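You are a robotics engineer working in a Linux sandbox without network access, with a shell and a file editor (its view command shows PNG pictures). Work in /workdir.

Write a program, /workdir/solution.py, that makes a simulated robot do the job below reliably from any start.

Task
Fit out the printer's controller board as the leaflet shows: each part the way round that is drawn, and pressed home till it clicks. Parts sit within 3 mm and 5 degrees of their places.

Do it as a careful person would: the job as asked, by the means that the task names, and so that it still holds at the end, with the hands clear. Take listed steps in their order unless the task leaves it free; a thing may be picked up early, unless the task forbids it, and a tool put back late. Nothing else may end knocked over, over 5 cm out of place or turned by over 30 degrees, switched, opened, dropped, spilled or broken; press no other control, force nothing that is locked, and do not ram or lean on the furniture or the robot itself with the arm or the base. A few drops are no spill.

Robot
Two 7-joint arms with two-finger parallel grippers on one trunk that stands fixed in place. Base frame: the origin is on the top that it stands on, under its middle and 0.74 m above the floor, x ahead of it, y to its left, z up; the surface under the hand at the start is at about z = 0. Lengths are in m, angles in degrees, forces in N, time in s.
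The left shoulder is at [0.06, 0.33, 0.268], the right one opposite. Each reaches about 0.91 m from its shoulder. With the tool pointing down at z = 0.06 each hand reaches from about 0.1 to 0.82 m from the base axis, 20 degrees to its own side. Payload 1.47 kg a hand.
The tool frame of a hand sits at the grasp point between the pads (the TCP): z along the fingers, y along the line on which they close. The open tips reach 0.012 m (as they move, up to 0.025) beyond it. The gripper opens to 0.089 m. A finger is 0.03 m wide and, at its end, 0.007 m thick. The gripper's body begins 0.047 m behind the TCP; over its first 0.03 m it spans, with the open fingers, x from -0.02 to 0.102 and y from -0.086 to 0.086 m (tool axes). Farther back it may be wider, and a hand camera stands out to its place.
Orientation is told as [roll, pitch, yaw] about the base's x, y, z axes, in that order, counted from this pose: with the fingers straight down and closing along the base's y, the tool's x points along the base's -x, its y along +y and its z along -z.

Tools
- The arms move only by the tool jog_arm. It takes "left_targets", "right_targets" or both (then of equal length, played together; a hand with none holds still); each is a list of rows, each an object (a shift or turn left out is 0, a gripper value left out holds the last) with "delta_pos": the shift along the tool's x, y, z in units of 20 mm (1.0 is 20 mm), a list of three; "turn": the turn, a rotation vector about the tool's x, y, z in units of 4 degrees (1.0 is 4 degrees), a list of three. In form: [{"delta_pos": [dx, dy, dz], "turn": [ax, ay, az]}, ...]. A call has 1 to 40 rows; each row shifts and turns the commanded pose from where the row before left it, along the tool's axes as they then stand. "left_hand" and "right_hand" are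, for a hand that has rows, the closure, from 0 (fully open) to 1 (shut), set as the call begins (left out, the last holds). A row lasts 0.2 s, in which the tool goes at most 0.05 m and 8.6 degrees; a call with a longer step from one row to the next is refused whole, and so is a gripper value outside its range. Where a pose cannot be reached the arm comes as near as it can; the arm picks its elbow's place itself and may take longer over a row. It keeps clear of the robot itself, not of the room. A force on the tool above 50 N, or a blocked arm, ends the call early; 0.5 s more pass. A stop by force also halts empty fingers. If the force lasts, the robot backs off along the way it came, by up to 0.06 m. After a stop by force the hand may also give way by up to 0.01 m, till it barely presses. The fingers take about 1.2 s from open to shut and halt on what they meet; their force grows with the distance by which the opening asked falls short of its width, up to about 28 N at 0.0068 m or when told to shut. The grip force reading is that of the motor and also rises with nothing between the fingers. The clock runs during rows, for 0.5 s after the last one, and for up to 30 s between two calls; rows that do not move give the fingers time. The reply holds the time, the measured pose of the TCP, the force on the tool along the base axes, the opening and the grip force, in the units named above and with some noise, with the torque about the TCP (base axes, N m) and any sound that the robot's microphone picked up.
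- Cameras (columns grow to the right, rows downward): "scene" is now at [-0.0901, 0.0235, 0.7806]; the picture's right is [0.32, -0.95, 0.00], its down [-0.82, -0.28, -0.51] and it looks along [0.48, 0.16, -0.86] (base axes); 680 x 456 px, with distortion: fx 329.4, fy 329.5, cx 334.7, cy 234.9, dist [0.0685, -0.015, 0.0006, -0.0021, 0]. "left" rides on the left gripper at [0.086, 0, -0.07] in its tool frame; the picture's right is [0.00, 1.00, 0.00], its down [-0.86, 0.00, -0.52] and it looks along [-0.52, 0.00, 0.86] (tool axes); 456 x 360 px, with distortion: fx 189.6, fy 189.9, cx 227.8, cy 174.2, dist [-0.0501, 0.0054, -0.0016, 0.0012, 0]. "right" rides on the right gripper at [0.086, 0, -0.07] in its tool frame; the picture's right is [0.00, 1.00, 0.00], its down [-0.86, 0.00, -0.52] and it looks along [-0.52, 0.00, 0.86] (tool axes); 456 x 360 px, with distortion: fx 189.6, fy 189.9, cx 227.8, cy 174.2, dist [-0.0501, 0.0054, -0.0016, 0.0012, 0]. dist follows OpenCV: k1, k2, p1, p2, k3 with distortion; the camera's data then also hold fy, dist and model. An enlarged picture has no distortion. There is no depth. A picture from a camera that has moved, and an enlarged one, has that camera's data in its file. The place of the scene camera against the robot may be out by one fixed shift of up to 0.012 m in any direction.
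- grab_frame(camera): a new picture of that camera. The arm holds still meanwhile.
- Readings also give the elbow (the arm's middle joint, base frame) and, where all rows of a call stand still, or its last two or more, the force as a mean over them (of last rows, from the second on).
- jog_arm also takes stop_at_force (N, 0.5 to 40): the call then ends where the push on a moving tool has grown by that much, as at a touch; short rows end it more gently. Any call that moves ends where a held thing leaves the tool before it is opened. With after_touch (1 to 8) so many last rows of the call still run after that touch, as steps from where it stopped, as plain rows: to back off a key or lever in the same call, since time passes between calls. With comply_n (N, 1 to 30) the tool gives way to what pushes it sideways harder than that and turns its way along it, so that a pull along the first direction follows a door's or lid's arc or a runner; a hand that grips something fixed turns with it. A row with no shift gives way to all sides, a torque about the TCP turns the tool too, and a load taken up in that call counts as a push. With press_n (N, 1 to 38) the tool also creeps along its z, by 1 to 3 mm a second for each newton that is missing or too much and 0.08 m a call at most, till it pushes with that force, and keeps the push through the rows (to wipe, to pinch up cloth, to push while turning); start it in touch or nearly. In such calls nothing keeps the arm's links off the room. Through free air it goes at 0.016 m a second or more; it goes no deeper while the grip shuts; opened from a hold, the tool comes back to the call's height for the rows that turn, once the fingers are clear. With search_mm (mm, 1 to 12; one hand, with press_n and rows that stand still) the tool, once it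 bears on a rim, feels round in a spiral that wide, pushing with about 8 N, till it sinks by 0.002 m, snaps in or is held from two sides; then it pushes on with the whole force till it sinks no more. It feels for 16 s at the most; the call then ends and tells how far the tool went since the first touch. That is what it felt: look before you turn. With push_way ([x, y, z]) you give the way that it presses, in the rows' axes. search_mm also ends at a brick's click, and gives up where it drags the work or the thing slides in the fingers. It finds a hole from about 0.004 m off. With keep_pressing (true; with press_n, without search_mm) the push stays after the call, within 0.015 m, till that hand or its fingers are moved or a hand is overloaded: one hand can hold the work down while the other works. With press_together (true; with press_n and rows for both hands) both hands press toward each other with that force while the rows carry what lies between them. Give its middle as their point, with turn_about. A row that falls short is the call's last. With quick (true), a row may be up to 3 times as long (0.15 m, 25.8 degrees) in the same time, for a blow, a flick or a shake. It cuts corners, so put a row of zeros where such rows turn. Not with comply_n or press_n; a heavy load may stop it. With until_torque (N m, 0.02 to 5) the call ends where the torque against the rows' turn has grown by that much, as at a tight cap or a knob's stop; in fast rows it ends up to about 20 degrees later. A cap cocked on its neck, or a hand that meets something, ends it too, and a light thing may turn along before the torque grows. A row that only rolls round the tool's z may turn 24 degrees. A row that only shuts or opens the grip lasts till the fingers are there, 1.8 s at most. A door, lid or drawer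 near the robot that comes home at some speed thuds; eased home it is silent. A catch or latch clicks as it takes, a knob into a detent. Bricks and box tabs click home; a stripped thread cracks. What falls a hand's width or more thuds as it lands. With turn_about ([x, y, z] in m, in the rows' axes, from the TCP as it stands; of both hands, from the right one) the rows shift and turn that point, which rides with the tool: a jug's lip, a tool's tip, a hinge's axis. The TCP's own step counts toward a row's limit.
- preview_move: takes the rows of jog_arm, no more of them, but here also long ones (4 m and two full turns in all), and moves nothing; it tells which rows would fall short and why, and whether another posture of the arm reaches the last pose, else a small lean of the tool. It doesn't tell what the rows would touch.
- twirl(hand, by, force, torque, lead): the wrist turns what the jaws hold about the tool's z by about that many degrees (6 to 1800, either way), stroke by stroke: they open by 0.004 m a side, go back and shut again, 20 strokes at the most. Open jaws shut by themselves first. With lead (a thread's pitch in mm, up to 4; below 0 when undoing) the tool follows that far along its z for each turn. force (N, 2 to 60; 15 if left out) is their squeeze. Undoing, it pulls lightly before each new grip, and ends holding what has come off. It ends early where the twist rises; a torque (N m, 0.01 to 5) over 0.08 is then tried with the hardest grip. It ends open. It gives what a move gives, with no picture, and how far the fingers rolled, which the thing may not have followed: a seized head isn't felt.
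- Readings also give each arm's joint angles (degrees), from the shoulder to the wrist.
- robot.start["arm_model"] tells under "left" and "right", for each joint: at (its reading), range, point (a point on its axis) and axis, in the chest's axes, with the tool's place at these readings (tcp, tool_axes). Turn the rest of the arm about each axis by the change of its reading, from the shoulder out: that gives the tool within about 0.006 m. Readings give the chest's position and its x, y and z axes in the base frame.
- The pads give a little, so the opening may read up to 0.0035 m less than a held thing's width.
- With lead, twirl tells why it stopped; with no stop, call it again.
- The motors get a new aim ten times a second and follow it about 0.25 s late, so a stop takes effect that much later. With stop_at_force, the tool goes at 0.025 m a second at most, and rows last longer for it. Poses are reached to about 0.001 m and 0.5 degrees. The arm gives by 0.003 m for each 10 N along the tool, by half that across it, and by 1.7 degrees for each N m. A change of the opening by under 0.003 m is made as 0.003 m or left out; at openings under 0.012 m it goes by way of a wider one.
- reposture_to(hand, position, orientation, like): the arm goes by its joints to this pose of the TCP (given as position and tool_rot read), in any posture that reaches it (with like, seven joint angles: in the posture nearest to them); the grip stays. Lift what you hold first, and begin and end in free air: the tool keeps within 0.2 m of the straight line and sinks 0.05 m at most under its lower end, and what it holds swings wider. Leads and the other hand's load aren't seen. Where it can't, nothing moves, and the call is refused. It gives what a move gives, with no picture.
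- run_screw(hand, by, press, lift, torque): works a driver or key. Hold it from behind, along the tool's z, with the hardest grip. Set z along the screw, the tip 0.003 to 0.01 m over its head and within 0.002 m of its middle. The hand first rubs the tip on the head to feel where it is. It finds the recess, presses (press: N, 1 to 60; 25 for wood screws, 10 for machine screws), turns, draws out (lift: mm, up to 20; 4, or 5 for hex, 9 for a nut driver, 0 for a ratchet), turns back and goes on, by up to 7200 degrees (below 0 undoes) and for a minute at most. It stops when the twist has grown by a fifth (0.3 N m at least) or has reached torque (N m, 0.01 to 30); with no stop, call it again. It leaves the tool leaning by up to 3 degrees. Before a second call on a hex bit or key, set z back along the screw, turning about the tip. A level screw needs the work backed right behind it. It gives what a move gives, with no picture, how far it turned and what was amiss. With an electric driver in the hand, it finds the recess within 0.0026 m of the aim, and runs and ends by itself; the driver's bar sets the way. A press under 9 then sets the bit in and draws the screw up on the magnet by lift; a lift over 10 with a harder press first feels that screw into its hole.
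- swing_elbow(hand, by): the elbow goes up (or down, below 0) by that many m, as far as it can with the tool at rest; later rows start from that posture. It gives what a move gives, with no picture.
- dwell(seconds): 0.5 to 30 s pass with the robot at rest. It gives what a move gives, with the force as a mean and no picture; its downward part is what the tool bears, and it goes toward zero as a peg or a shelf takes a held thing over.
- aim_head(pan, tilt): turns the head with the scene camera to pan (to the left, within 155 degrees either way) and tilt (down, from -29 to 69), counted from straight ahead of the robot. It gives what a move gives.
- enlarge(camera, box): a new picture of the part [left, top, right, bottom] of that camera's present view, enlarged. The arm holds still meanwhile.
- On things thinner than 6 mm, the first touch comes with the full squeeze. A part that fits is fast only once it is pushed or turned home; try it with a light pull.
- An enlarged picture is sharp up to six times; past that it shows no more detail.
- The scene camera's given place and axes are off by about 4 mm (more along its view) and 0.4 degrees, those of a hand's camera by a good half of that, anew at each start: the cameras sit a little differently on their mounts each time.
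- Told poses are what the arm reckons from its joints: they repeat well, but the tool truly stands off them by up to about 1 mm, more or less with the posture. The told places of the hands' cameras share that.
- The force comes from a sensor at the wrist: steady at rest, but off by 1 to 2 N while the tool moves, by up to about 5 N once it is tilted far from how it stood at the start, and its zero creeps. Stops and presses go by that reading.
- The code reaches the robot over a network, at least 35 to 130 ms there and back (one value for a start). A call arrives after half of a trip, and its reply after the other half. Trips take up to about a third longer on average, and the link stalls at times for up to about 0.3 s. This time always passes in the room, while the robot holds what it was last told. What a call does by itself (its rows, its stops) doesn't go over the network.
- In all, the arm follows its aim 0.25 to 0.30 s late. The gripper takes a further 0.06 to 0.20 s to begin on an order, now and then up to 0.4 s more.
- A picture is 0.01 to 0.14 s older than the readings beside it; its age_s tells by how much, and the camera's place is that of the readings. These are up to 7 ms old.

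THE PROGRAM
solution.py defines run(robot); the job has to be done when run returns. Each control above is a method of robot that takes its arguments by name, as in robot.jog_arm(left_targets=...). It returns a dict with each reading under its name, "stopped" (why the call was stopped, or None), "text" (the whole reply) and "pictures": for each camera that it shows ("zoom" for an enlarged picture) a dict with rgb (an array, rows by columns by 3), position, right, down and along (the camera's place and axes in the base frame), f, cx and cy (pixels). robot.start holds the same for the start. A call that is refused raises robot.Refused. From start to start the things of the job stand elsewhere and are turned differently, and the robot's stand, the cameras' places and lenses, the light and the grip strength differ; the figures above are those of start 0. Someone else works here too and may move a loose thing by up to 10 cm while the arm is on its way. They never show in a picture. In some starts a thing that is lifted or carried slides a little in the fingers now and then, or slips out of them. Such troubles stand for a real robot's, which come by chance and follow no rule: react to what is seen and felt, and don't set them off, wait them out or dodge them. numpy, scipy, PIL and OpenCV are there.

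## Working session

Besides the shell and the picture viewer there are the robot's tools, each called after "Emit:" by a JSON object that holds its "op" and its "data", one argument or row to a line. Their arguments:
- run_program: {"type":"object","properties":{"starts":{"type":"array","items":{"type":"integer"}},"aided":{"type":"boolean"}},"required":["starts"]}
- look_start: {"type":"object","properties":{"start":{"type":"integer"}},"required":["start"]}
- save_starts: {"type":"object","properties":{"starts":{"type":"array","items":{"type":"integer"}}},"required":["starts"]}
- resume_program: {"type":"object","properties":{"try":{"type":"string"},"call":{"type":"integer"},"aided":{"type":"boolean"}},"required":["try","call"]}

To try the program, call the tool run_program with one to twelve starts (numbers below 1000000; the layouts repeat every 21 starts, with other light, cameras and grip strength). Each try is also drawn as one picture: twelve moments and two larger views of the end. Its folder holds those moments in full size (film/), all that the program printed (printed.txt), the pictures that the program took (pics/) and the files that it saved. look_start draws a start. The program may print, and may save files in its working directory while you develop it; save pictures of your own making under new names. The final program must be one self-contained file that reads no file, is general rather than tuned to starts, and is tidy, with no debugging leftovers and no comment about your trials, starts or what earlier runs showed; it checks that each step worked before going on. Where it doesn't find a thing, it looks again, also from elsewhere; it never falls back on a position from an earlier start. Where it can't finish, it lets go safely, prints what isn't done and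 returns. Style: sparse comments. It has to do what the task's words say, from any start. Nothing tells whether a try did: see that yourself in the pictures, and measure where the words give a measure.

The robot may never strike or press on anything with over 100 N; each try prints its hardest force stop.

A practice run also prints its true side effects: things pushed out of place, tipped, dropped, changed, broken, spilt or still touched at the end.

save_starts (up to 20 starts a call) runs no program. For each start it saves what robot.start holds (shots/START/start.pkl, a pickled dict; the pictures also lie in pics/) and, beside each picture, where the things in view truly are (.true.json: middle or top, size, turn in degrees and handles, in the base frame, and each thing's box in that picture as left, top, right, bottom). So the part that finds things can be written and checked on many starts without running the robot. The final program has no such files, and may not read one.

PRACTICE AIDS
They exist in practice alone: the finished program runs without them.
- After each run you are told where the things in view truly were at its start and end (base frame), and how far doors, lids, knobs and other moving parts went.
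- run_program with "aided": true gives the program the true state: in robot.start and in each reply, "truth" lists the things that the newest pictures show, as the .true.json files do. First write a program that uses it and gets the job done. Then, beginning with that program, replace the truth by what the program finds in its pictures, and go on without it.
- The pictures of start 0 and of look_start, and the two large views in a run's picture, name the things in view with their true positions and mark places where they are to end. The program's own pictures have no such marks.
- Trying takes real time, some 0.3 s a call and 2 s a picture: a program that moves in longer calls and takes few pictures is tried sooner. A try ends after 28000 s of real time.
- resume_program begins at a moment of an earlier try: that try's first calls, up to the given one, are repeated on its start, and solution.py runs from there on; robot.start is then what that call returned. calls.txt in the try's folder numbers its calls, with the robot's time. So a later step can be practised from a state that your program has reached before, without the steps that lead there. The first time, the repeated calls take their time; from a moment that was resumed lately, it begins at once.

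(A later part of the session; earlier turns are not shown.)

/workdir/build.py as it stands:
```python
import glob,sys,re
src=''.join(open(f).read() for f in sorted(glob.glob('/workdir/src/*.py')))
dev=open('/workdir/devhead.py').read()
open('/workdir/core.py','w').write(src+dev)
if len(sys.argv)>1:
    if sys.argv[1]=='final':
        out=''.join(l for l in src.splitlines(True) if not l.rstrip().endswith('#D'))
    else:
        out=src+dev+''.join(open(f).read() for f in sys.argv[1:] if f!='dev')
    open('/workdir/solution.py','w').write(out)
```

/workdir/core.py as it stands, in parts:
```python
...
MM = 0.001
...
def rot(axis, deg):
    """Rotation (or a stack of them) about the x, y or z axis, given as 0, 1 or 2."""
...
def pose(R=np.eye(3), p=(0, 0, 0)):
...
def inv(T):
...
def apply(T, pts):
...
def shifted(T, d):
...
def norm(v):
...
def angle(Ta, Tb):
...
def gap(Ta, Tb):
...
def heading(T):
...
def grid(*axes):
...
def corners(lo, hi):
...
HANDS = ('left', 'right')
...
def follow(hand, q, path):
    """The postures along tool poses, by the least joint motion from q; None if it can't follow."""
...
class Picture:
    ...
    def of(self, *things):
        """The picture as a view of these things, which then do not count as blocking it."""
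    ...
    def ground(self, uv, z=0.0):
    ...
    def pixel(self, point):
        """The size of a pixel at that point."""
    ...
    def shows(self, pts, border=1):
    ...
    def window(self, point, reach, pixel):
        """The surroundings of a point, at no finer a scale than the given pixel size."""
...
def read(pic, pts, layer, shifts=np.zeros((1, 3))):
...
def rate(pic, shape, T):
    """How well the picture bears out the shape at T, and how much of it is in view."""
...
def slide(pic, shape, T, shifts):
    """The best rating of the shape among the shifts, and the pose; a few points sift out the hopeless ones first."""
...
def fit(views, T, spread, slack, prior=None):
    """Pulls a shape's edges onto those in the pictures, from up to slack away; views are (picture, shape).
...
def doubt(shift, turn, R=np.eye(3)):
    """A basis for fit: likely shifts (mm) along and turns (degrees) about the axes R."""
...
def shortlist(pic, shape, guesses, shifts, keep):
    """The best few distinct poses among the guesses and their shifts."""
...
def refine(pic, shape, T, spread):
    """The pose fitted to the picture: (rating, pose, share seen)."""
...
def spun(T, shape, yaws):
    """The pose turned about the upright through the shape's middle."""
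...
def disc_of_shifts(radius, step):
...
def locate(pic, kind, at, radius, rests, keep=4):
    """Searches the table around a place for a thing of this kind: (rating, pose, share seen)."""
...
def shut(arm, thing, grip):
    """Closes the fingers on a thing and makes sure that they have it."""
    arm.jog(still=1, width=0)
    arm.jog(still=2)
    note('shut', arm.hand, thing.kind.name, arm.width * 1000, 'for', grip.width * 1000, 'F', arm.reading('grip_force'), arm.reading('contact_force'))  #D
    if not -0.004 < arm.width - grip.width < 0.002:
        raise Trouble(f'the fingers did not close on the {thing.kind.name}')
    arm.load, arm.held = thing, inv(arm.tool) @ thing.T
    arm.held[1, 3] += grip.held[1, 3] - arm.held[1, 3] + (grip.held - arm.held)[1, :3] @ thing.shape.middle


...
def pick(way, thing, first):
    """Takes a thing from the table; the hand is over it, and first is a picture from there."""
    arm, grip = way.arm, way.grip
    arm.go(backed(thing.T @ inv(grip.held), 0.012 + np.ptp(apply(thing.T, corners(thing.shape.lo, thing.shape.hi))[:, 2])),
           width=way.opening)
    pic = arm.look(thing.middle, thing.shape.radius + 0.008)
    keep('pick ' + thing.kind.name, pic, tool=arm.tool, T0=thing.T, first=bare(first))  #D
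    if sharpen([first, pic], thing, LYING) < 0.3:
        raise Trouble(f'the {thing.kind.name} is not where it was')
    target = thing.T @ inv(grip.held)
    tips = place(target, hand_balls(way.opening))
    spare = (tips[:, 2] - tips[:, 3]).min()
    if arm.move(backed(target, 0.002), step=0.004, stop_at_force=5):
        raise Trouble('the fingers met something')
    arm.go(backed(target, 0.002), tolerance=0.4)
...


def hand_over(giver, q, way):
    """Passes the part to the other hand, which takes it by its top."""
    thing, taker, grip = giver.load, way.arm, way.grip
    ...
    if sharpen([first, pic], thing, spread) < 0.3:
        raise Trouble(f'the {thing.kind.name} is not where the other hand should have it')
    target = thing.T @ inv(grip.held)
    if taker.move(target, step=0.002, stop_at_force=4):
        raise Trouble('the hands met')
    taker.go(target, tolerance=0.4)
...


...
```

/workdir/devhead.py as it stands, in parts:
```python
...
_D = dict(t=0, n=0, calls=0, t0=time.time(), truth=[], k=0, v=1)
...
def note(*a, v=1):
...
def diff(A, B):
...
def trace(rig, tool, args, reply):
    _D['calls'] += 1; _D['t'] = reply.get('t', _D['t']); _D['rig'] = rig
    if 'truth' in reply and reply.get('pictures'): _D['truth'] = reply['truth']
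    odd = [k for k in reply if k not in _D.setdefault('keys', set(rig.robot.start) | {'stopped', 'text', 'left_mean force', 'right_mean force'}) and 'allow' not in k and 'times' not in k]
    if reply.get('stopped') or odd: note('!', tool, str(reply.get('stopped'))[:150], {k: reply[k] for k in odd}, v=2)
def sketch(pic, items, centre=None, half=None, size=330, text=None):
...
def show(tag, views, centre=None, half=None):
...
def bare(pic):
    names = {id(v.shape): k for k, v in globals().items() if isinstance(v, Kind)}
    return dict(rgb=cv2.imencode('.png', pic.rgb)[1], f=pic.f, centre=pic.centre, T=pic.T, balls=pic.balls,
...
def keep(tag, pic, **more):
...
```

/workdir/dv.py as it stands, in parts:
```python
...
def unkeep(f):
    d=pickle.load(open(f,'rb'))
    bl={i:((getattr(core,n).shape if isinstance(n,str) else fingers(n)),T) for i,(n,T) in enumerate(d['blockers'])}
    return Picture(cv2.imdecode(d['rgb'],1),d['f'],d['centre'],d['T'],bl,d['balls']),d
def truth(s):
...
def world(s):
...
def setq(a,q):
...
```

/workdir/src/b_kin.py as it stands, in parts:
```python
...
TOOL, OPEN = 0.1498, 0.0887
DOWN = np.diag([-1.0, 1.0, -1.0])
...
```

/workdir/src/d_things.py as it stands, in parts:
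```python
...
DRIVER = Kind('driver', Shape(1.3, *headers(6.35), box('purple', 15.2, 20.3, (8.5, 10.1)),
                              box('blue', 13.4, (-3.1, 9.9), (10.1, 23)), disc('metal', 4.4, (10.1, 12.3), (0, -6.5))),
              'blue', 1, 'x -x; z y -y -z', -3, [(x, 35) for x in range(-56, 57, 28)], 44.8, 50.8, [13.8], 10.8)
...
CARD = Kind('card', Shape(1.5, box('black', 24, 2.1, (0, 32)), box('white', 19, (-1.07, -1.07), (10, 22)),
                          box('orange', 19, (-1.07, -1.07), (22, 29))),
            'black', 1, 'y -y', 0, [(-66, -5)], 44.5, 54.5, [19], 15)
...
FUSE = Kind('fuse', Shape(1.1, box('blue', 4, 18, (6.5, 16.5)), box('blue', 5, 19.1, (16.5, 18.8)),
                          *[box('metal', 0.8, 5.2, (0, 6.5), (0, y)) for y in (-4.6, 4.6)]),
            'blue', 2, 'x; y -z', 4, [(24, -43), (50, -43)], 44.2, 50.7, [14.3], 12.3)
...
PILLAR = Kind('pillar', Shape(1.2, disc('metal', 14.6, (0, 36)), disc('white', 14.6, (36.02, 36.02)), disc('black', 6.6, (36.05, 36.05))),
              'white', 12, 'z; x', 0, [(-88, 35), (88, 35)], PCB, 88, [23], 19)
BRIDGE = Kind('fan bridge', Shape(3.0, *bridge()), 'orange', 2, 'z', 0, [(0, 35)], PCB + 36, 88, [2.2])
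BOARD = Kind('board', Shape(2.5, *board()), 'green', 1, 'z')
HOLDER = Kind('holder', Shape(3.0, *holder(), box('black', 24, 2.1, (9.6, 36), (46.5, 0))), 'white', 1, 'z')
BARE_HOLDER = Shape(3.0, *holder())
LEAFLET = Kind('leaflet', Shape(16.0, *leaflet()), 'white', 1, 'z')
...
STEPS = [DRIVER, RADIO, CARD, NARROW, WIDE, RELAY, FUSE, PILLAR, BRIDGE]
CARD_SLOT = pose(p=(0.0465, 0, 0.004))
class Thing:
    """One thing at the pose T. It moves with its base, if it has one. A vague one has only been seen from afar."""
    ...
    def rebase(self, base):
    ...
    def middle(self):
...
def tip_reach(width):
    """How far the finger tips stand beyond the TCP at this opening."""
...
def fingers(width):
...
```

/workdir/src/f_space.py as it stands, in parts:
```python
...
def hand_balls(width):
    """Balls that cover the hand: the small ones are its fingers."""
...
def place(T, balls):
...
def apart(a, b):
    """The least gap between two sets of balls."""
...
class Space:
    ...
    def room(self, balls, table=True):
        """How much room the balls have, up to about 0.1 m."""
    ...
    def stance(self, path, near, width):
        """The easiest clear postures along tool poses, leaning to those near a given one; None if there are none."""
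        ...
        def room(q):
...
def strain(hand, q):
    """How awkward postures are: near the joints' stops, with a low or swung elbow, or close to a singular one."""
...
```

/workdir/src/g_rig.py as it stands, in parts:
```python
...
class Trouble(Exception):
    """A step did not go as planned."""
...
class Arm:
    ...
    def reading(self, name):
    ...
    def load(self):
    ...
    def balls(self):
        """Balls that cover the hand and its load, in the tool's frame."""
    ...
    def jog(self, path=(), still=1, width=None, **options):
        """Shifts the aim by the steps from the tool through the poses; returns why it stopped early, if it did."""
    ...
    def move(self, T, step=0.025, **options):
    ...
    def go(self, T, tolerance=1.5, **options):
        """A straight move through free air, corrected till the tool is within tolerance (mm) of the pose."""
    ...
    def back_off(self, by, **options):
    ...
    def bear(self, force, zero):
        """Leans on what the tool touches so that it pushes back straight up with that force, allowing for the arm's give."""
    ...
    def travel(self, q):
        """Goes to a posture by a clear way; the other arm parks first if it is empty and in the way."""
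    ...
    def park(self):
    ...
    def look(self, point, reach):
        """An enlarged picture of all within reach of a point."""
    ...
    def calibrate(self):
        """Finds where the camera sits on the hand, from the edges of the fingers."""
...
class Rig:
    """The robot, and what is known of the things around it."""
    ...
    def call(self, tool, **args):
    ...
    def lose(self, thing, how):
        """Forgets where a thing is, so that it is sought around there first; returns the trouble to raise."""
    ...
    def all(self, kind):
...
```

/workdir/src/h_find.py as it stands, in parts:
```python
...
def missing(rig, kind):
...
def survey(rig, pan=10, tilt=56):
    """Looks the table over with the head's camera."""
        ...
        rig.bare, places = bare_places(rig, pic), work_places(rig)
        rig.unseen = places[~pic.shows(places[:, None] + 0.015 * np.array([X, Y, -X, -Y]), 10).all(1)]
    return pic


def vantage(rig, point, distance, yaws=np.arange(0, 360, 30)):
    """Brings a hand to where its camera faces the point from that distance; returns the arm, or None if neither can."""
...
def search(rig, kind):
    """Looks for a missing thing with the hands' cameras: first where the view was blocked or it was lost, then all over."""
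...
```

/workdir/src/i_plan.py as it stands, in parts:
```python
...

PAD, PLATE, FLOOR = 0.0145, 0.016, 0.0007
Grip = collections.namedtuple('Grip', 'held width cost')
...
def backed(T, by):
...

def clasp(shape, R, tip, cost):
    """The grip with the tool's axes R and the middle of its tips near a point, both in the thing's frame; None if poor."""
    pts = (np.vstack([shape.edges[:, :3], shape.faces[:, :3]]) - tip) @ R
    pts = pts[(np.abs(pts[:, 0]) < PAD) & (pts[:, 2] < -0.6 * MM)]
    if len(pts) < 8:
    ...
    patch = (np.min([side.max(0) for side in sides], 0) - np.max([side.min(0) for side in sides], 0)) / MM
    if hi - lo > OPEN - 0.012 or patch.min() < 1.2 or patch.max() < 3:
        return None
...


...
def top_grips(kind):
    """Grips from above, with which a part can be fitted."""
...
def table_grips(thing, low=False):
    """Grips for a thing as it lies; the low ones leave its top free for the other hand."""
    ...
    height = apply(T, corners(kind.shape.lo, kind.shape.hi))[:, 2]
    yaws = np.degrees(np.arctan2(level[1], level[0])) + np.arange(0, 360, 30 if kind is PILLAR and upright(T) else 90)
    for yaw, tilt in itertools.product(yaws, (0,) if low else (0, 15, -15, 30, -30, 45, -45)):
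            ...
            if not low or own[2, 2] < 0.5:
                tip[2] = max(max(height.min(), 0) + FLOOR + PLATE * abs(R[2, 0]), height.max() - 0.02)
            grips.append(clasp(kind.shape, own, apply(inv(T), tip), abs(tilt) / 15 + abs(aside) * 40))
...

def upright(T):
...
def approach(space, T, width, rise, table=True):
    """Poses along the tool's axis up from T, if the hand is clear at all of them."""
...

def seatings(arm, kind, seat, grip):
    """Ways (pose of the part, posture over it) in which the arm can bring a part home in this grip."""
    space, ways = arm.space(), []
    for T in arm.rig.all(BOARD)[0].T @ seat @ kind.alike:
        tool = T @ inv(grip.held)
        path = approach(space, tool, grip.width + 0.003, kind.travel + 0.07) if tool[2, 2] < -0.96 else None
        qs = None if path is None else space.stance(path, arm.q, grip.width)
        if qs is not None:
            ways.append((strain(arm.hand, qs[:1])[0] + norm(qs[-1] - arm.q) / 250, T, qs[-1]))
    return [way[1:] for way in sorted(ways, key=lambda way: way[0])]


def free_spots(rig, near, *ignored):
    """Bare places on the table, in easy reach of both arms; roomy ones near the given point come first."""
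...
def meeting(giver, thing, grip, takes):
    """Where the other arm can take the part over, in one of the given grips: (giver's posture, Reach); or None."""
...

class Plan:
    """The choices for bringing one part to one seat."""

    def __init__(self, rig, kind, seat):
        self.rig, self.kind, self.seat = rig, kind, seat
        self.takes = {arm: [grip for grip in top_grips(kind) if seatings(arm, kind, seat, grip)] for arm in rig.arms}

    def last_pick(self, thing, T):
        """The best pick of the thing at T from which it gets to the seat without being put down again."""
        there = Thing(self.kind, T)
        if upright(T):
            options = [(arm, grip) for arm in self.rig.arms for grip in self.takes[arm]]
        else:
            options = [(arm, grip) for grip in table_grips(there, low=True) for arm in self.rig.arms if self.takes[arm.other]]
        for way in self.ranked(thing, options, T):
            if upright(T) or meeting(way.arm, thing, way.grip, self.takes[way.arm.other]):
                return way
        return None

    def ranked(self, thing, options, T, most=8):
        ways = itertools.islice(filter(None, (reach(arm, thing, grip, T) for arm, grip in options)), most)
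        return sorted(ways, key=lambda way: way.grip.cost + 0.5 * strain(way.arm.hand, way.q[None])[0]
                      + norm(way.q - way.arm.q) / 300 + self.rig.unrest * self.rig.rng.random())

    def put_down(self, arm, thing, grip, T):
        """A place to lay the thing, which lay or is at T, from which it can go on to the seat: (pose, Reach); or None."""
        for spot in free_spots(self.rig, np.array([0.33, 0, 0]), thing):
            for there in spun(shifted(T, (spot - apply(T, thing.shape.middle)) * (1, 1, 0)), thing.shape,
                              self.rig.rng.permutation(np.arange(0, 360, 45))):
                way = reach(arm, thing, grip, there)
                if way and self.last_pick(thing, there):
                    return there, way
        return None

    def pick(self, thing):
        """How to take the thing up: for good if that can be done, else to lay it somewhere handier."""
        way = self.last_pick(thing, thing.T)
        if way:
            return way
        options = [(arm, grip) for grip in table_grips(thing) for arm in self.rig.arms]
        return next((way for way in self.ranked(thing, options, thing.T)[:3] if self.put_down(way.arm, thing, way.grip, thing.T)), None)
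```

```bash
cd /workdir && python - <<'E'
def sub(f,a,b,n=1):
    s=open(f).read(); assert a in s,(f,a); open(f,'w').write(s.replace(a,b,n))
sub('src/h_find.py','''places[~pic.shows(places[:, None] + 0.015 * np.array([X, Y, -X, -Y]), 10).all(1)]''','''places[~np.all([pic.shows(places + 0.015 * way, 10) for way in (X, Y, -X, -Y)], 0)]''')
f='src/i_plan.py'
sub(f,'''PAD, PLATE, FLOOR = 0.0145, 0.016, 0.0007''','''PAD, PLATE = 0.0145, 0.016''')
sub(f,'''def clasp(shape''','''def effort(arm, q):
    return strain(arm.hand, q) + norm(q - arm.q) / 250


def clasp(shape''')
sub(f,'''pts[(np.abs(pts[:, 0]) < PAD) & (pts[:, 2] < -0.6 * MM)]''','''pts[(np.abs(pts[:, 0]) < PAD) & (np.abs(pts[:, 1]) < 0.04) & (pts[:, 2] < -0.6 * MM)]''')
sub(f,'''if hi - lo > OPEN - 0.012 or patch.min() < 1.2 or''','''if hi - lo > 0.06 or patch.min() < 0.8 or''')
sub(f,'''    yaws = np.degrees(np.arctan2(level[1], level[0]))''','''    floor = max(height.min(), 0) + np.clip(0.25 * np.ptp(height) - 0.001, 0.0003, 0.0025)
    yaws = np.degrees(np.arctan2(level[1], level[0]))''')
sub(f,'''max(max(height.min(), 0) + FLOOR + PLATE * abs(R[2, 0]), height.max() - 0.02)''','''max(floor + PLATE * abs(R[2, 0]), height.max() - 0.02)''')
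s=open(f).read()
a=s.index('def seatings'); b=s.index('def free_spots')
s=s[:a]+'''def seatings(arm, kind, seat, grip):
    """Yields the ways (pose of the part, posture over it) in which the arm can bring a part home in this grip."""
    space = arm.space()
    for T in arm.rig.board.T @ seat @ kind.alike:
        tool = T @ inv(grip.held)
        path = approach(space, tool, grip.width + 0.003, kind.travel + 0.07) if tool[2, 2] < -0.96 else None
        qs = None if path is None else space.stance(path, arm.q, grip.width)
        if qs is not None:
            yield T, qs[-1]


'''+s[b:]
a=s.index('class Plan')
s=s[:a]+'''class Plan:
    """The choices for bringing a part of one kind to one seat."""

    def __init__(self, rig, kind, seat):
        self.rig, self.kind, self.seat = rig, kind, seat
        self.takes = functools.lru_cache(self.takes)

    def takes(self, arm):
        """The grips in which this arm can fit the part."""
        return [grip for grip in top_grips(self.kind) if any(seatings(arm, self.kind, self.seat, grip))]

    def last_pick(self, thing, T):
        """The best pick of the thing at T from which it gets to the seat without being put down again."""
        if upright(T):
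            options = [(arm, grip) for arm in self.rig.arms for grip in self.takes(arm)]
        else:
            grips = table_grips(Thing(self.kind, T), low=True)
            options = [(arm, grip) for grip in grips for arm in self.rig.arms if self.takes(arm.other)]
        for way in self.ranked(thing, options, T):
            if upright(T) or meeting(way.arm, thing, way.grip, self.takes(way.arm.other)):
                return way
        return None

    def ranked(self, thing, options, T, most=8):
        options = sorted(options, key=lambda option: option[1].cost)
        ways = itertools.islice(filter(None, (reach(arm, thing, grip, T) for arm, grip in options)), most)
        return sorted(ways, key=lambda way: way.grip.cost + 0.6 * effort(way.arm, way.q) + self.rig.unrest * self.rig.rng.random())

    def lay_by(self, arm, thing, grip, T, onward=True):
        """Where to lay the thing, in the way it lies at T, so that it can go on to the seat: (pose, Reach); or None."""
        for spot in free_spots(self.rig, np.array([0.33, 0, 0]), thing):
            for there in spun(shifted(T, (spot - apply(T, thing.shape.middle)) * (1, 1, 0)), thing.shape,
                              self.rig.rng.permutation(np.arange(0, 360, 45))):
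                way = reach(arm, thing, grip, there)
                if way and (not onward or self.last_pick(thing, there)):
                    return there, way
        return None

    def pick(self, things):
        """Which of the things to take up, and how: for good if that can be done, else to lay it somewhere handier."""
        for thing in things:
            way = self.last_pick(thing, thing.T)
            if way:
                return thing, way
        for thing in things:
            options = [(arm, grip) for grip in table_grips(thing) for arm in self.rig.arms]
            for way in self.ranked(thing, options, thing.T)[:3]:
                if self.lay_by(way.arm, thing, way.grip, thing.T):
                    return thing, way
        raise Trouble(f'there is no way to take up a {self.kind.name}')
'''
open(f,'w').write(s)
E
cat > src/j_look.py <<'E'


# ---------------------------------------------------------------- close looks

def follow_up(rig, pic, thing, radius):
    """Finds a thing again near where it was; returns whether it is there."""
    kind, before = thing.kind, thing.middle
    rest = min(kind.rests, key=lambda rest: norm(rest[2, :3] - thing.T[2, :3]))
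    level = thing.T[2, 3] - rest[2, 3]
    at = before * (1, 1, 0) + level * (level > 0.02) * Z
    mark, T, seen = locate(pic.of(thing), kind, at, radius, [rest] + [r for r in kind.usual if r is not rest], 2 if kind.large else 4)
    note('again', kind.name, mark, seen, diff(thing.T, T), v=2)  #D
    if mark < 0.55 * max(seen, 0.5):
        keep('gone ' + kind.name, pic, T0=thing.T)  #D
        return False
    thing.T = min(T @ kind.alike, key=lambda T: angle(T, thing.T))
    if thing.vague and norm(thing.middle - before) < 0.03:
        skew = rig.skew
        rig.skews.append(skew + (thing.middle - before) * (1, 1, 0))
        for other in rig.things:
            if other.vague and not other.base and other is not thing:
                other.T = shifted(other.T, rig.skew - skew)
    thing.vague = False
    pic.blockers.update({other: (other.shape, other.T) for other in rig.things if other in pic.blockers})
    return True


def look_around(arm, thing):
    """Brings the places of a thing on the table and of its neighbours up to date; returns the picture."""
    rig, thing = arm.rig, thing.base or thing
    pic = arm.look(thing.middle, max(0.08, thing.shape.radius + 0.04))
    if not follow_up(rig, pic, thing, 0.03):
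        raise rig.lose(thing, 'is not where it was')
    for other in rig.things:
        near = norm(other.middle - thing.middle) < 0.05 + other.shape.radius + thing.shape.radius
        if near and other.vague and not other.base and other.kind is not LEAFLET and rate(pic.of(other), other.shape, other.T)[1] > 0.4:
            follow_up(rig, pic, other, 0.02)
    return pic


def shake_in(pic, thing, by):
    """Shifts a thing across the view, by up to so many mm, to where it best matches the picture."""
    view = pic.of(thing).window(thing.middle, thing.shape.radius + by * MM, 0.4 * thing.shape.step)
    return slide(view, thing.shape, thing.T, disc_of_shifts(by * MM, 0.7 * MM) @ pic.T[:3, :3].T)[1]


def sharpen(pics, thing, spread, slack=1.2):
    """Fits a thing's pose closely to the pictures; returns the share of its edges that were found."""
    views = [(pic.of(thing).window(thing.middle, thing.shape.radius + 0.006, 0.14 * MM), thing.shape) for pic in pics]
    T = fit(views, thing.T, spread, slack * MM)[0]
    T, found = fit(views, T, spread, 0.5 * MM, thing.T)
    note('fit', thing.kind.name, found, diff(pose(p=thing.middle), pose(T[:3, :3] @ thing.T[:3, :3].T, apply(T, thing.shape.middle))), v=2)  #D
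    show('fit ' + thing.kind.name, [(pics[-1].of(thing), thing.shape, T)], pics[-1].ground(pics[-1].size / 2.0, thing.middle[2]) if thing.kind.large else None, min(thing.shape.radius * 1.3, pics[-1].size[1] / 2 * pics[-1].pixel(thing.middle)))  #D
    thing.T = T
    return found


def check_load(arm, pic=None):
    """Measures how the load sits in the fingers; returns whether it has slid or turned in them."""
    thing, R, before = arm.load, arm.T[:3, :3], arm.load.T
    shape = thing.shape
    pic = pic or arm.look(thing.middle, shape.radius + 0.008)
    keep('held ' + thing.kind.name, pic, tool=arm.T, held=thing.own, q=arm.q)  #D
    view = pic.of(thing).window(thing.middle, shape.radius + 0.012, 0.3 * shape.step)
    pivot = arm.T @ pose(p=0.018 * Z)
    guesses = pivot @ pose(rot(1, np.arange(-40, 41, 8.0))) @ inv(pivot) @ before
    shifts = grid(np.arange(-3, 3.1) * MM, [0], np.arange(-4, 11) * MM) @ R.T
    slid = max((refine(view, shape, T, doubt((1, 0.4, 3), (1, 10, 1), R)) for T in shortlist(view, shape, guesses, shifts, 2)),
               key=lambda t: t[0])
    stayed = refine(view, shape, before, doubt((0.6, 0.4, 0.6), (1, 1.5, 1), R))
    note('held', thing.kind.name, 'stayed', stayed[0], stayed[2], 'slid', slid[0], diff(arm.T @ pose(p=apply(thing.own, shape.middle)), pose(slid[1][:3, :3] @ thing.own[:3, :3].T, apply(slid[1], shape.middle))), v=2)  #D
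    if slid[0] > stayed[0] + 0.15:
        thing.T = slid[1]
    sharpen([pic], thing, doubt((0.6, 0.4, 0.5), (1.5, 3, 1.5), R))
    return gap(thing.T, before) > 1.5 * MM or angle(thing.T, before) > 4


def read_card(rig, card):
    """Looks at one face of the card in its holder, to tell on which side the label is."""
    arm = vantage(rig, card.middle, 0.2, heading(card.T) + np.array([90, 65, 115, -90, -65, -115]))
    if not arm:
        raise Trouble('the card can not be looked at')
    look_around(arm, card)
    pic = arm.look(card.middle, 0.035)
    keep('card', pic, T0=card.T)  #D
    view = pic.window(card.middle, 0.03, 0.4 * MM)
    sides = [refine(view, card.shape, slide(view, card.shape, T, disc_of_shifts(0.005, MM))[1], doubt((2, 1, 0.5), (3, 1, 1), T[:3, :3]))
             for T in spun(card.base.T @ CARD_SLOT, card.shape, (0, 180))]
    mark, card.T, _ = max(sides, key=lambda side: side[0])
    note('card', [round(s[0], 2) for s in sides], diff(card.base.T @ CARD_SLOT, card.T))  #D
    show('card', [(pic, card.shape, card.T)])  #D
    if mark < 0.3:
        raise rig.lose(card, 'is not in its holder')
    card.vague = False


def find_board(arm, near):
    """Brings the board's pose up to date from over the given point; returns the picture."""
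    rig = arm.rig
    for reach, radius in ((0.11, 0.025), (0.4, 0.13)):
        pic = arm.look(near, reach)
        keep('board', pic, T0=rig.board.T)  #D
        if follow_up(rig, pic, rig.board, radius):
            sharpen([pic], rig.board, doubt((3, 3, 1), (0.3, 0.3, 2)))
            return pic
    raise Trouble('the board is not where it was')
E
cat > src/k_skills.py <<'E'


# ---------------------------------------------------------------- handling

def depth(thing, grip):
    """How far a thing reaches in between the fingers."""
    inmost = apply(grip.held, corners(thing.shape.lo, thing.shape.hi))[:, 2].min()
    return min(tip_reach(grip.width) - inmost, 0.03)


def lowest(T, width):
    tips = place(T, hand_balls(width))
    return (tips[:, 2] - tips[:, 3]).min()


def shut(arm, thing, grip):
    """Closes the fingers on a thing and makes sure that they have it."""
    arm.grip(0)
    note('shut', arm.hand, thing.kind.name, arm.width * 1000, 'for', grip.width * 1000, 'F', arm.reading('grip_force'), arm.force, diff(thing.T @ inv(grip.held), arm.T))  #D
    if not -min(0.004, grip.width / 2) < arm.width - grip.width < 0.002:
        raise Trouble(f'the fingers did not close on the {thing.kind.name}')
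    thing.rebase(arm)
    thing.own[1, 3] += (apply(grip.held, thing.shape.middle) - apply(thing.own, thing.shape.middle))[1]
    arm.holds_at, thing.misses = arm.width, 0


def pick(way, thing, first):
    """Takes a thing from the table; the hand is over it, and first is a picture from there."""
    arm, grip = way.arm, way.grip
    over = backed(thing.T @ inv(grip.held), 0.105)
    if gap(arm.T, over) > 0.008:
        arm.go(over, tolerance=4, still=0)
    arm.go(backed(thing.T @ inv(grip.held), depth(thing, grip) + 0.008), width=way.opening)
    pic = arm.look(thing.middle, thing.shape.radius + 0.008)
    keep('pick ' + thing.kind.name, pic, tool=arm.T, T0=thing.T, first=bare(first))  #D
    if sharpen([first, pic], thing, doubt((3, 3, 0.5), (0.7, 0.7, 5))) < 0.3:
        raise Trouble(f'the {thing.kind.name} is not where it was')
    target = thing.T @ inv(grip.held)
    spare = lowest(target, grip.width)
    if arm.move(backed(target, 0.002 * (spare < 0.0015)), step=0.004, stop_at_force=5):
        raise Trouble('the fingers met something')
    if spare < 0.0015 and arm.move(shifted(target, -0.003 * Z), step=0.0008, stop_at_force=3):
        table = lowest(arm.T, arm.width)
        note('touch', diff(target, arm.T), spare * 1000, table * 1000, arm.force, v=2)  #D
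        if table > 0.0025:
            raise Trouble('the fingers met something')
        target, thing.T = shifted(target, table * Z), shifted(thing.T, table * Z)
    if gap(arm.T, target) > 0.6 * MM:
        arm.go(target, tolerance=0.6)
    shut(arm, thing, grip)
    arm.go(shifted(arm.T, 0.1 * Z), tolerance=5, step=0.02)
    check_load(arm)


def fetch(rig, plan):
    """Has a close look at a loose part, and takes it up if the plan for it still holds."""
    kind = plan.kind
    if missing(rig, kind):
        search(rig, kind)
    loose = [thing for thing in rig.all(kind) if thing.base is not rig.board]
    if kind is CARD and loose[0].base and loose[0].vague:
        read_card(rig, loose[0])
    thing, way = plan.pick(sorted(loose, key=lambda thing: (thing.misses, thing.vague, norm(thing.middle - rig.board.middle))))
    note('way', kind.name, thing.middle * 1000, way.arm.hand, 'open', way.opening * 1000, way.grip.width * 1000, 'tilt', np.degrees(np.arccos(-(thing.T @ inv(way.grip.held))[2, 2].clip(-1, 1))))  #D
    arm = way.arm
    arm.travel(way.q)
    first = look_around(arm, thing)
    over = backed(thing.T @ inv(way.grip.held), 0.105)
    way = reach(arm, thing, way.grip)
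    if way and gap(arm.T, over) < 0.04 and angle(arm.T, over) < 20 and np.abs(way.q - arm.q).max() < 45:
        thing.misses += 1
        pick(way, thing, first)


def hand_over(giver, q, way):
    """Passes the part to the other hand, which takes it by its top."""
    thing, taker, grip = giver.load, way.arm, way.grip
    giver.travel(q)
    if check_load(giver):
        return
    taker.travel(way.q)
    thing.misses += 1
    first = taker.look(thing.middle, thing.shape.radius + 0.012)
    keep('meet ' + thing.kind.name, first, tool=taker.T, T0=thing.T)  #D
    seen = Thing(thing.kind, shake_in(first, thing, 6))
    spread = doubt((1.5, 1.5, 1.5), (1.5, 1.5, 1.5))
    sharpen([first.of(thing)], seen, spread)
    taker.go(backed(seen.T @ inv(grip.held), depth(seen, grip) + 0.007), width=way.opening)
    pic = taker.look(seen.middle, seen.shape.radius + 0.008)
    keep('take ' + thing.kind.name, pic, tool=taker.T, T0=seen.T)  #D
    if sharpen([first.of(thing), pic.of(thing)], seen, spread) < 0.3:
        raise Trouble(f'the {thing.kind.name} is not where the other hand should have it')
    note('meet', diff(thing.T, seen.T), v=2)  #D
    target = seen.T @ inv(grip.held)
    if taker.move(target, step=0.003, stop_at_force=4):
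        raise Trouble('the hands met')
    if gap(taker.T, target) > 0.6 * MM:
        taker.go(target, tolerance=0.6)
    thing.T = seen.T
    shut(taker, thing, grip)
    giver.grip(giver.width + 0.008)
    giver.back_off(0.07)
    check_load(taker)


def put_down(arm, plan, onward=True):
    """Lays the load on a free place on the table."""
    thing, kind = arm.load, arm.load.kind
    rests = [rest @ alike for rest in (*kind.rests, np.eye(4)) for alike in kind.alike]
    rest = min(rests, key=lambda rest: (rest @ inv(thing.own))[2, 2])
    found = onward and plan.lay_by(arm, thing, arm.hold, rest) or plan.lay_by(arm, thing, arm.hold, rest, False)
    if not found:
        raise Trouble(f'there is no place to lay the {kind.name} down')
    there, way = found
    note('lay', kind.name, there[:3, 3] * 1000)  #D
    arm.travel(way.q)
    check_load(arm)
    arm.go(shifted(there, 0.008 * Z) @ inv(thing.own))
    arm.move(shifted(there, -0.004 * Z) @ inv(thing.own), step=0.001, stop_at_force=3)
    thing.rebase(None)
    thing.misses = 0
    arm.grip(way.opening)
    arm.back_off(0.1)


# ---------------------------------------------------------------- fitting

def push(arm, forces, zero, sink):
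    """Pushes straight down, harder step by step, till a click is heard or the tool has sunk so far; then eases off."""
    clicks, floor = arm.rig.clicks, arm.T[2, 3] - sink
    for force in forces:
        z = arm.T[2, 3]  #D
        stopped = arm.bear(force, zero)
        note('push', force, arm.force - zero, (arm.T[2, 3] - floor - sink) * 1000, arm.rig.clicks - clicks, v=2)  #D
        if stopped or arm.rig.clicks > clicks or arm.T[2, 3] < floor:
            break
    for _ in range(2):
        if norm(arm.force - zero) > 4:
            arm.bear(0, zero)


def press_home(arm, thing, zero):
    """Presses on a part that stands in its seat with the finger tips, till it clicks or is felt to be home."""
    kind, clicks = thing.kind, arm.rig.clicks
    width, top = {PILLAR: (0.0085, 0.036), BRIDGE: (0, 0.0075)}.get(kind, (0, kind.shape.hi[2]))
    turns = thing.T @ pose(rot(2, np.arange(0, 360, 5 if kind is PILLAR else 90)) @ DOWN, (top + tip_reach(width)) * Z)
    home = turns[angle(turns, arm.T).argmin()]
    for attempt in range(3):
        arm.go(backed(home, 0.014 if kind is PILLAR else 0.009), width=None if attempt == 0 else width)
        if attempt == 0:
            arm.grip(width)
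        touched = arm.move(backed(home, -0.004), step=0.0012, stop_at_force=4)
        proud = arm.T[2, 3] - home[2, 3]
        note('proud', kind.name, proud * 1000, bool(touched), diff(home, arm.T))  #D
        if not touched or proud > 0.005:
            return False
        push(arm, (16, 24, 31, 37, 42, 46, 49), zero, 0.0045)
        note('pressed', kind.name, (arm.T[2, 3] - home[2, 3]) * 1000, arm.rig.clicks - clicks)  #D
        if arm.rig.clicks > clicks or arm.T[2, 3] - home[2, 3] < 0.0012:
            return True
    return False


def insert(arm, T, q):
    """Sets the load into its seat, which is at T, and presses it home."""
    rig, thing = arm.rig, arm.load
    board, kind, clicks = rig.board, thing.kind, rig.clicks
    seat = inv(board.T) @ T

    def over(height):
        return shifted(board.T @ seat, height * Z) @ inv(thing.own)

    def entered():
        return (thing.T[:3, 3] - apply(board.T, seat[:3, 3]))[2] < kind.travel - 0.002

    arm.travel(q)
    slid = check_load(arm)
    wide = find_board(arm, T[:3, 3])
    if slid or gap(arm.T, over(kind.travel + 0.07)) > 0.025 or angle(arm.T, over(0)) > 10:
        return
    thing.misses += 1
    arm.go(over(kind.travel + 0.007), still=2)
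    zero = arm.force
    close = arm.look(apply(board.T @ seat, (kind.travel + 0.01) * Z), kind.shape.radius + 0.018)
    keep('seat ' + kind.name, close, T0=board.T, tool=arm.T, held=thing.own, seat=seat)  #D
    if check_load(arm, close):
        return arm.back_off(0.063)
    close.blockers[thing] = thing.shape, thing.T
    sharpen([wide, close], board, doubt((1, 1, 1), (0.15, 0.15, 0.5)))
    sharpen([close], board, doubt((1, 1, 0.2), (0.05, 0.05, 0.15)))
    arm.go(over(kind.travel + 0.002), tolerance=0.35)
    note('aim', diff(over(kind.travel + 0.002), arm.T), v=2)  #D
    heights = np.arange(kind.travel + 0.001, -0.002, -0.001)
    heights = heights[(heights > kind.travel - 0.004) | (heights < 0.005) | (np.arange(len(heights)) % 4 == 0)]
    arm.jog([over(height) for height in heights], stop_at_force=5)
    note('touch', kind.name, arm.hand, diff(over(0), arm.T), 'travel', kind.travel * 1000, arm.force - zero, rig.clicks - clicks)  #D
    if not entered():
        arm.jog(still=3, press_n=10, search_mm=3)
        note('searched', diff(over(0), arm.T), arm.force - zero, rig.clicks - clicks)  #D
        if not entered():
            raise Trouble(f'the {kind.name} does not go in')
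    if rig.clicks == clicks:
        push(arm, (10, 17), zero, thing.T[2, 3] - (board.T @ seat)[2, 3] + 0.0015)
    note('in', kind.name, arm.hand, diff(over(0), arm.T), rig.clicks - clicks)  #D
    if not entered():
        raise Trouble(f'the {kind.name} does not go in')
    inmost = depth(thing, arm.hold)
    thing.base, thing.own = board, seat
    try:
        arm.grip(arm.width + 0.005)
        if rig.clicks == clicks:
            arm.back_off(inmost + 0.006)
            if not press_home(arm, thing, zero):
                raise Trouble(f'the {kind.name} does not click home')
    except Trouble:
        thing.rebase(None)
        raise
    finally:
        arm.back_off(0.08)
    show('fitted', [(arm.look(thing.middle, kind.shape.radius + 0.01).of(thing), thing.shape, thing.T)])  #D
    note('FITTED', kind.name, [(t['name'], t['centre'], t['yaw'], t['tilt']) for t in _D['truth'] if norm(np.array(t['centre']) - thing.middle) < 0.012], thing.middle * 1000, heading(thing.T))  #D
E
cat > src/l_main.py <<'E'


# ---------------------------------------------------------------- the job

def get_ready(rig):
    """Lifts the hands, calibrates their cameras and finds the things."""
    rows = {f'{arm.hand}_targets': [{'delta_pos': [0, 0, (arm.T[2, 3] - 0.4) / 0.08]}] * 4 for arm in rig.arms}
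    rig.call('jog_arm', **rows)
    for arm in rig.arms:
        arm.calibrate()
    for view in ((10, 56), (30, 50), (-15, 50)):
        if missing(rig, BOARD) or missing(rig, LEAFLET):
            survey(rig, *view)
    if missing(rig, BOARD):
        raise Trouble('the board is not to be seen')


def withdraw(rig):
    """Takes the hands out of close quarters after something went wrong."""
    for arm in sorted(rig.arms, key=lambda arm: bool(arm.load)):
        try:
            if not arm.load and arm.width > MM and arm.reading('grip_force') > 5:
                arm.grip(arm.width + 0.008)
            hand, mate = (place(one.T, one.balls()) for one in (arm, arm.other))
            if min(apart(hand, mate), arm.space().room(hand) - 0.02) < 0.02:
                arm.back_off(0.08)
        except Trouble as trouble:
            note('while withdrawing', trouble)  #D
            continue


def advance(rig, plan):
    """Takes the next step toward having a part on the plan's seat."""
    arm = next((arm for arm in rig.arms if arm.load), None)
    if not arm:
        return fetch(rig, plan)
    if arm.load.misses < 3:
        ways = list(seatings(arm, plan.kind, plan.seat, arm.hold))
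        if ways:
            return insert(arm, *min(ways, key=lambda way: effort(arm, way[1]) + rig.unrest * rig.rng.random()))
        handover = meeting(arm, arm.load, arm.hold, plan.takes(arm.other))
        if handover:
            return hand_over(arm, *handover)
    return put_down(arm, plan)


def fitted(rig, kind):
    return sum(thing.base is rig.board for thing in rig.all(kind)) if rig.all(BOARD) else 0


def fill(rig, kind, seat):
    """Gets one more part of this kind home, on that seat."""
    count, rig.unrest = fitted(rig, kind), 0.0
    note('==', kind.name, count, 'real', int(time.time() - _D['t0']))  #D
    for _ in range(30):
        try:
            advance(rig, Plan(rig, kind, seat))
        except Trouble as trouble:
            note('TROUBLE', trouble)  #D
            rig.unrest += 0.5
            withdraw(rig)
            if rig.unrest > 5:
                raise trouble
        if fitted(rig, kind) > count:
            return
    raise Trouble(f'no {kind.name} could be fitted')


def finish(rig):
    """Lays down whatever is still held, and takes the hands away."""
    for arm in sorted(rig.arms, key=lambda arm: not arm.load):
        for _ in range(3):
            try:
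                if arm.load:
                    put_down(arm, Plan(rig, arm.load.kind, None), onward=False)
                arm.park()
                break
            except Trouble:
                withdraw(rig)


def run(robot):
    rig = Rig(robot)
    try:
        get_ready(rig)
        for kind in STEPS:
            for seat in kind.seats:
                fill(rig, kind, seat)
    except Trouble as trouble:
        print(f'Stopped: {trouble}.')
    finish(rig)
    left = [f'{kind.count - fitted(rig, kind)} {kind.name}' for kind in STEPS if fitted(rig, kind) < kind.count]
    print(f'Not fitted: {", ".join(left)}.' if left else 'All parts are fitted.')
E
python - <<'E'
def sub(f,a,b,n=1):
    s=open(f).read(); assert a in s,(f,a); open(f,'w').write(s.replace(a,b,n))
sub('/workdir/devhead.py',"if 'truth' in reply and reply.get('pictures')","if reply.get('truth') and reply.get('pictures')")
sub('/workdir/devhead.py',"'right_mean force'})","'right_mean force', 'stops so far'}) and 'stopped' not in k and 'since' not in k")
sub('/workdir/devhead.py',"str(reply.get('stopped'))[:150]","str(reply.get('stopped'))[:110]")
sub('/workdir/devhead.py',"names = {id(v.shape): k for k, v in globals().items() if isinstance(v, Kind)}","names = {id(v.shape): k for k, v in globals().items() if isinstance(v, Kind)}; names[id(BARE_HOLDER)] = 'BARE_HOLDER'")
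sub('/workdir/dv.py',"(getattr(core,n).shape if","(getattr(getattr(core,n),'shape',BARE_HOLDER) if")
E
cat > x5.py <<'E'


def run(robot):
    import traceback
    rig = Rig(robot)
    lay = tuple(np.round([x for x in robot.start['truth'] if 'board' in x['name']][0]['centre'][:2], 2))
    try:
        get_ready(rig)
        note('missing', [(k.name, missing(rig, k)) for k in STEPS + [BOARD, HOLDER, LEAFLET] if missing(rig, k)], len(rig.unseen))
        for kind, i in TODO.get(lay, [(DRIVER, 0), (FUSE, 0)]):
            try: fill(rig, kind, kind.seats[i])
            except Trouble as e:
                note('GIVEUP', e); finish(rig)
    except Exception:
        note('CRASH', traceback.format_exc())
    note('END real', int(time.time() - _D['t0']))
E
python - <<'E'
import sys; sys.path.insert(0,'/workdir')
import os; os.chdir('/workdir'); os.system('python build.py')
from dv import *
for s in range(20):
    b=[t for t in truth(s) if t['name']=='board']
    print(s,b[0]['centre'][:2],b[0]['yaw'],[t['yaw'] for t in truth(s) if t['name']=='card'],[t['centre'][:2] for t in truth(s) if t['name']=='card'])
E
```

```text
0 [0.267, 0.364] 119.0 [-146.0] [[0.235, -0.023]]
1 [0.525, 0.075] -84.0 [180.0] [[0.304, -0.029]]
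2 [0.565, 0.089] 93.0 [179.0] [[0.265, -0.007]]
3 [0.34, 0.27] -134.0 [-143.0] [[0.331, 0.002]]
4 [0.408, 0.215] -25.0 [-135.0] [[0.248, -0.048]]
5 [0.283, 0.252] -117.0 [-127.0] [[0.188, -0.046]]
6 [0.358, -0.14] -177.0 [-86.0] [[0.358, -0.378]]
7 [0.365, 0.242] -135.0 [-121.0] [[0.229, -0.014]]
8 [0.345, 0.203] -131.0 [-140.0] [[0.173, -0.088]]
9 [0.171, -0.131] 170.0 [-93.0] [[0.322, -0.443]]
10 [0.41, 0.296] -139.0 [-144.0] [[0.223, 0.041]]
11 [0.362, 0.458] 135.0 [-131.0] [[0.26, 0.078]]
12 [0.464, 0.572] 114.0 [-146.0] [[0.315, 0.067]]
13 [0.351, 0.411] 2.0 [-127.0] [[0.289, 0.022]]
14 [0.278, 0.19] -135.0 [-132.0] [[0.135, -0.016]]
15 [0.403, 0.276] -135.0 [-127.0] [[0.187, 0.034]]
16 [0.34, 0.281] -127.0 [-135.0] [[0.301, 0.023]]
17 [0.258, 0.168] 43.0 [-136.0] [[0.189, -0.063]]
18 [0.335, 0.347] 126.0 [-135.0] [[0.232, -0.016]]
19 [0.402, 0.296] -135.0 [-136.0] [[0.323, -0.004]]
```

```bash
cd /workdir && cat > fake.py <<'E'
import os,sys
s=int(sys.argv[1]); os.environ['LOG']=f'tmp/fake{s}.log'; open(os.environ['LOG'],'w')
from dv import *
import core,traceback
rig=world(s); rig.unseen=np.zeros((0,3))
for t in rig.all(CARD): t.rebase(rig.all(HOLDER)[0]); t.vague=True
class R:
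    class Refused(Exception): pass
    start=rig.robot.start; t=0
    def out(self,**k): return dict(stopped=None,t=self.t,**k)
    def jog_arm(self,**k):
        for a in rig.arms:
            rows=k.get(a.hand+'_targets')
            if not rows: continue
            assert 1<=len(rows)<=40,len(rows)
            T=a.T; path=[]; w=a.width; stop=None
            for r in rows:
                d=np.array(r.get('delta_pos',[0,0,0]))*.02; v=np.array(r.get('turn',[0,0,0]))*4
                assert norm(d)<=.05 and norm(v)<=8.6,(d,v)
                T=T@pose(Rotation.from_rotvec(v,degrees=True).as_matrix(),d); path.append(T)
            qs=follow(a.hand,a.q,path)
            if qs is None: note('FOLLOW FAILS'); qs=[a.q]
            setq(a,qs[-1]); c=k.get(a.hand+'_hand')
            if c is not None: w=OPEN*(1-c) if c<1 else core._D.pop('expect',0.0)
            rig.read[a.hand+'_width']=w; self.t+=.6+.2*len(rows)+(.6 if c==1 else 0)
        return self.out()
    def reposture_to(self,hand,position,orientation,like):
        a=rig.arms[HANDS.index(hand)]; w=a.width; self.t+=.85+np.abs(a.q-like).max()/45
        setq(a,np.array(like)); rig.read[hand+'_width']=w; return self.out()
    def enlarge(self,camera,box):
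        self.t+=.1; return self.out(pictures=dict(zoom=dict(rig.lenses[camera])))
    def aim_head(self,**k): return self.out()
rig.robot=R()
sh=core.shut
def shut(arm,thing,grip): core._D['expect']=grip.width; sh(arm,thing,grip)
def push(arm,*a): arm.rig.clicks+=1
def fu(rig,pic,thing,radius): thing.vague=False; return True
def rc(rig,card):
    arm=vantage(rig,card.middle,0.2,heading(card.T)+np.array([90,65,115,-90,-65,-115])); assert arm; card.vague=False
core.shut,core.push,core.follow_up,core.read_card=shut,push,fu,rc
core.sharpen=lambda *a,**k:1.0; core.check_load=lambda *a:False; core.shake_in=lambda p,t,b:t.T; core.keep=core.show=lambda *a,**k:None; core.bare=lambda p:0
out=[]
for kind in STEPS:
    for seat in kind.seats:
        t0,c0=time.process_time(),rig.robot.t
        try: fill(rig,kind,seat); ok=''
        except Trouble as e: ok='!'+str(e); finish(rig)
        out.append(f'{kind.name[:4]} {rig.robot.t-c0:.0f}/{time.process_time()-t0:.0f}{ok}')
finish(rig)
L=open(os.environ['LOG']).read()
print(s,' '.join(out),'T',int(rig.robot.t),'lay',L.count(' lay '),'trouble',L.count('TROUBLE'),'follow',L.count('FOLLOW'))
E
python build.py && OMP_NUM_THREADS=1 python fake.py 3 & OMP_NUM_THREADS=1 sh -c 'sleep 1; cd /workdir; python fake.py 7'; wait
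```

```text
7 driv 41/2 driv 46/1 driv 59/6 driv 47/1 driv 48/1 radi 18/1 card 29/1 narr 41/1 narr 59/2 wide 71/2 rela 47/2 fuse 47/1 fuse 33/2!there is no way to take up a fuse pill 30/2 pill 21/1 fan  22/0 T 661 lay 3 trouble 16 follow 0
3 driv 54/6 driv 56/13!no clear way to park driv 48/3 driv 51/2 driv 20/1 radi 18/1 card 28/1 narr 65/10 narr 53/2 wide 71/2 rela 63/2 fuse 60/5 fuse 48/3 pill 23/2 pill 20/1 fan  22/1 T 703 lay 5 trouble 30 follow 0
```

```bash
cd /workdir && grep -v "shut\|aim\|touch\| in \|FITTED\|meet" tmp/fake3.log | head -60 | cut -c1-150; grep TROUBLE tmp/fake3.log tmp/fake7.log | cut -d' ' -f1,3- | sed 's/:[0-9]*s//' | uniq -c
```

```text
0s c0 == driver 0 real 0
0s c0 way driver [424.4 180.7 7.5] left open 32.31 20.31 tilt 0.00
    . 2s c1 rep l [20.6 -7.7 0.4 88.9 0.0 97.8 3.9] off 0.00
    . 4s c2 rep l [21.1 -3.4 0.8 137.7 0.1 45.6 7.7] off 0.00
    . 13s c9 rep l [2.3 -12.6 30.8 144.8 -39.7 46.3 -21.2] off 0.00
    . 15s c10 rep l [-24.4 16.2 70.0 135.0 -88.6 52.8 -55.3] off 0.00
    . 17s c11 rep l [-51.0 45.0 109.2 125.3 -137.5 59.4 -89.3] off 0.00
    . 19s c12 rep l [-49.6 59.2 68.1 154.5 -138.5 -7.5 -124.0] off 0.00
    . 20s c13 rep r [26.2 -18.0 17.3 53.7 -23.8 119.3 -23.4] off 0.00
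    . 23s c14 rep r [18.9 -19.6 16.4 88.5 -57.0 61.4 -48.5] off 0.00
    . 25s c15 rep r [11.5 -21.1 15.5 123.4 -90.2 3.6 -73.5] off 0.00
    . 27s c16 rep r [4.2 -22.7 14.6 158.3 -123.4 -54.2 -98.6] off 0.00
34s c23 TROUBLE no clear way to park
34s c23 TROUBLE no clear way to park
34s c23 TROUBLE no clear way to park
34s c23 TROUBLE no clear way to park
34s c23 TROUBLE no clear way to park
34s c23 TROUBLE no clear way to park
    . 36s c24 rep l [-35.4 21.4 88.3 111.2 -97.8 -0.2 -119.4] off 0.00
    . 37s c25 rep l [-29.9 15.2 62.1 103.3 -82.1 31.9 -119.7] off 0.00
    . 39s c26 rep l [-24.4 9.1 35.9 95.4 -66.3 63.9 -120.0] off 0.00
    . 42s c27 rep l [20.0 -12.0 0.0 40.0 0.0 150.0 -120.0] off 0.00
    . 44s c28 rep r [34.5 24.2 11.2 99.8 -55.4 21.0 -48.1] off 0.00
    . 46s c29 rep r [59.2 59.5 4.0 37.5 -3.5 83.0 15.7] off 0.00
54s c37 == driver 1 real 5
54s c37 way driver [528.7 312.7 7.5] left open 32.32 20.32 tilt 0.00
    . 56s c38 rep r [39.6 23.9 2.0 38.2 -1.8 116.9 15.7] off 0.00
    . 57s c39 rep r [20.0 -12.0 0.0 40.0 0.0 150.0 15.7] off 0.00
    . 59s c40 rep l [11.6 -1.9 0.4 81.9 -0.1 99.0 -92.1] off 0.00
    . 61s c41 rep l [3.2 8.1 0.7 123.8 -0.1 48.1 -64.2] off 0.00
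    . 70s c48 rep l [-23.6 12.6 41.5 102.4 -26.4 28.0 -86.1] off 0.00
    . 72s c49 rep l [-50.4 16.6 82.3 80.8 -52.6 8.7 -108.1] off 0.00
    . 73s c50 rep l [-49.9 37.8 75.7 117.4 -97.0 0.6 -114.0] off 0.00
    . 75s c51 rep l [-49.3 59.0 69.0 154.0 -141.5 -7.6 -120.0] off 0.00
    . 77s c52 rep r [29.4 -23.4 13.0 56.4 -45.4 107.5 -24.4] off 0.00
    . 79s c53 rep r [21.0 -23.2 13.5 90.4 -71.4 53.6 -49.1] off 0.00
    . 81s c54 rep r [12.6 -22.9 14.1 124.3 -97.4 -0.3 -73.8] off 0.00
    . 83s c55 rep r [4.2 -22.7 14.6 158.3 -123.4 -54.2 -98.6] off 0.00
90s c62 TROUBLE no clear way to park
90s c62 TROUBLE no clear way to park
90s c62 TROUBLE no clear way to park
90s c62 TROUBLE no clear way to park
90s c62 TROUBLE no clear way to park
90s c62 TROUBLE no clear way to park
90s c62 TROUBLE no clear way to park
90s c62 TROUBLE no clear way to park
90s c62 TROUBLE no clear way to park
90s c62 TROUBLE no clear way to park
90s c62 TROUBLE no clear way to park
90s c62 lay driver [175.0 -25.0 0.0]
90s c62 lay driver [295.0 -160.0 0.0]
90s c62 lay driver [310.0 -175.0 0.0]
    . 93s c63 rep r [34.9 -24.3 14.8 152.9 -70.1 43.9 -98.6] off 0.00
    . 96s c64 rep r [60.1 -37.4 11.1 143.7 -32.9 128.8 -85.3] off 0.00
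    . 98s c65 rep r [28.7 -27.9 3.3 157.9 2.0 50.0 -104.7] off 0.00
    . 108s c70 rep r [24.3 -19.4 1.7 99.4 1.1 99.0 -104.7] off 0.00
    . 110s c71 rep r [20.0 -12.0 0.0 40.0 0.0 150.0 -104.7] off 0.00
110s c71 == driver 1 real 18
110s c71 way driver [481.4 483.9 7.5] left open 32.33 20.33 tilt 0.00
    . 112s c72 rep l [-53.8 24.9 76.6 127.6 -96.7 -11.8 -87.3] off 0.00
     17 tmp/fake3.log TROUBLE no clear way to park
      7 tmp/fake3.log TROUBLE no clear way
      4 tmp/fake3.log TROUBLE no clear way to park
      2 tmp/fake3.log TROUBLE no clear way
      5 tmp/fake7.log TROUBLE no clear way
     11 tmp/fake7.log TROUBLE there is no way to take up a fuse
```

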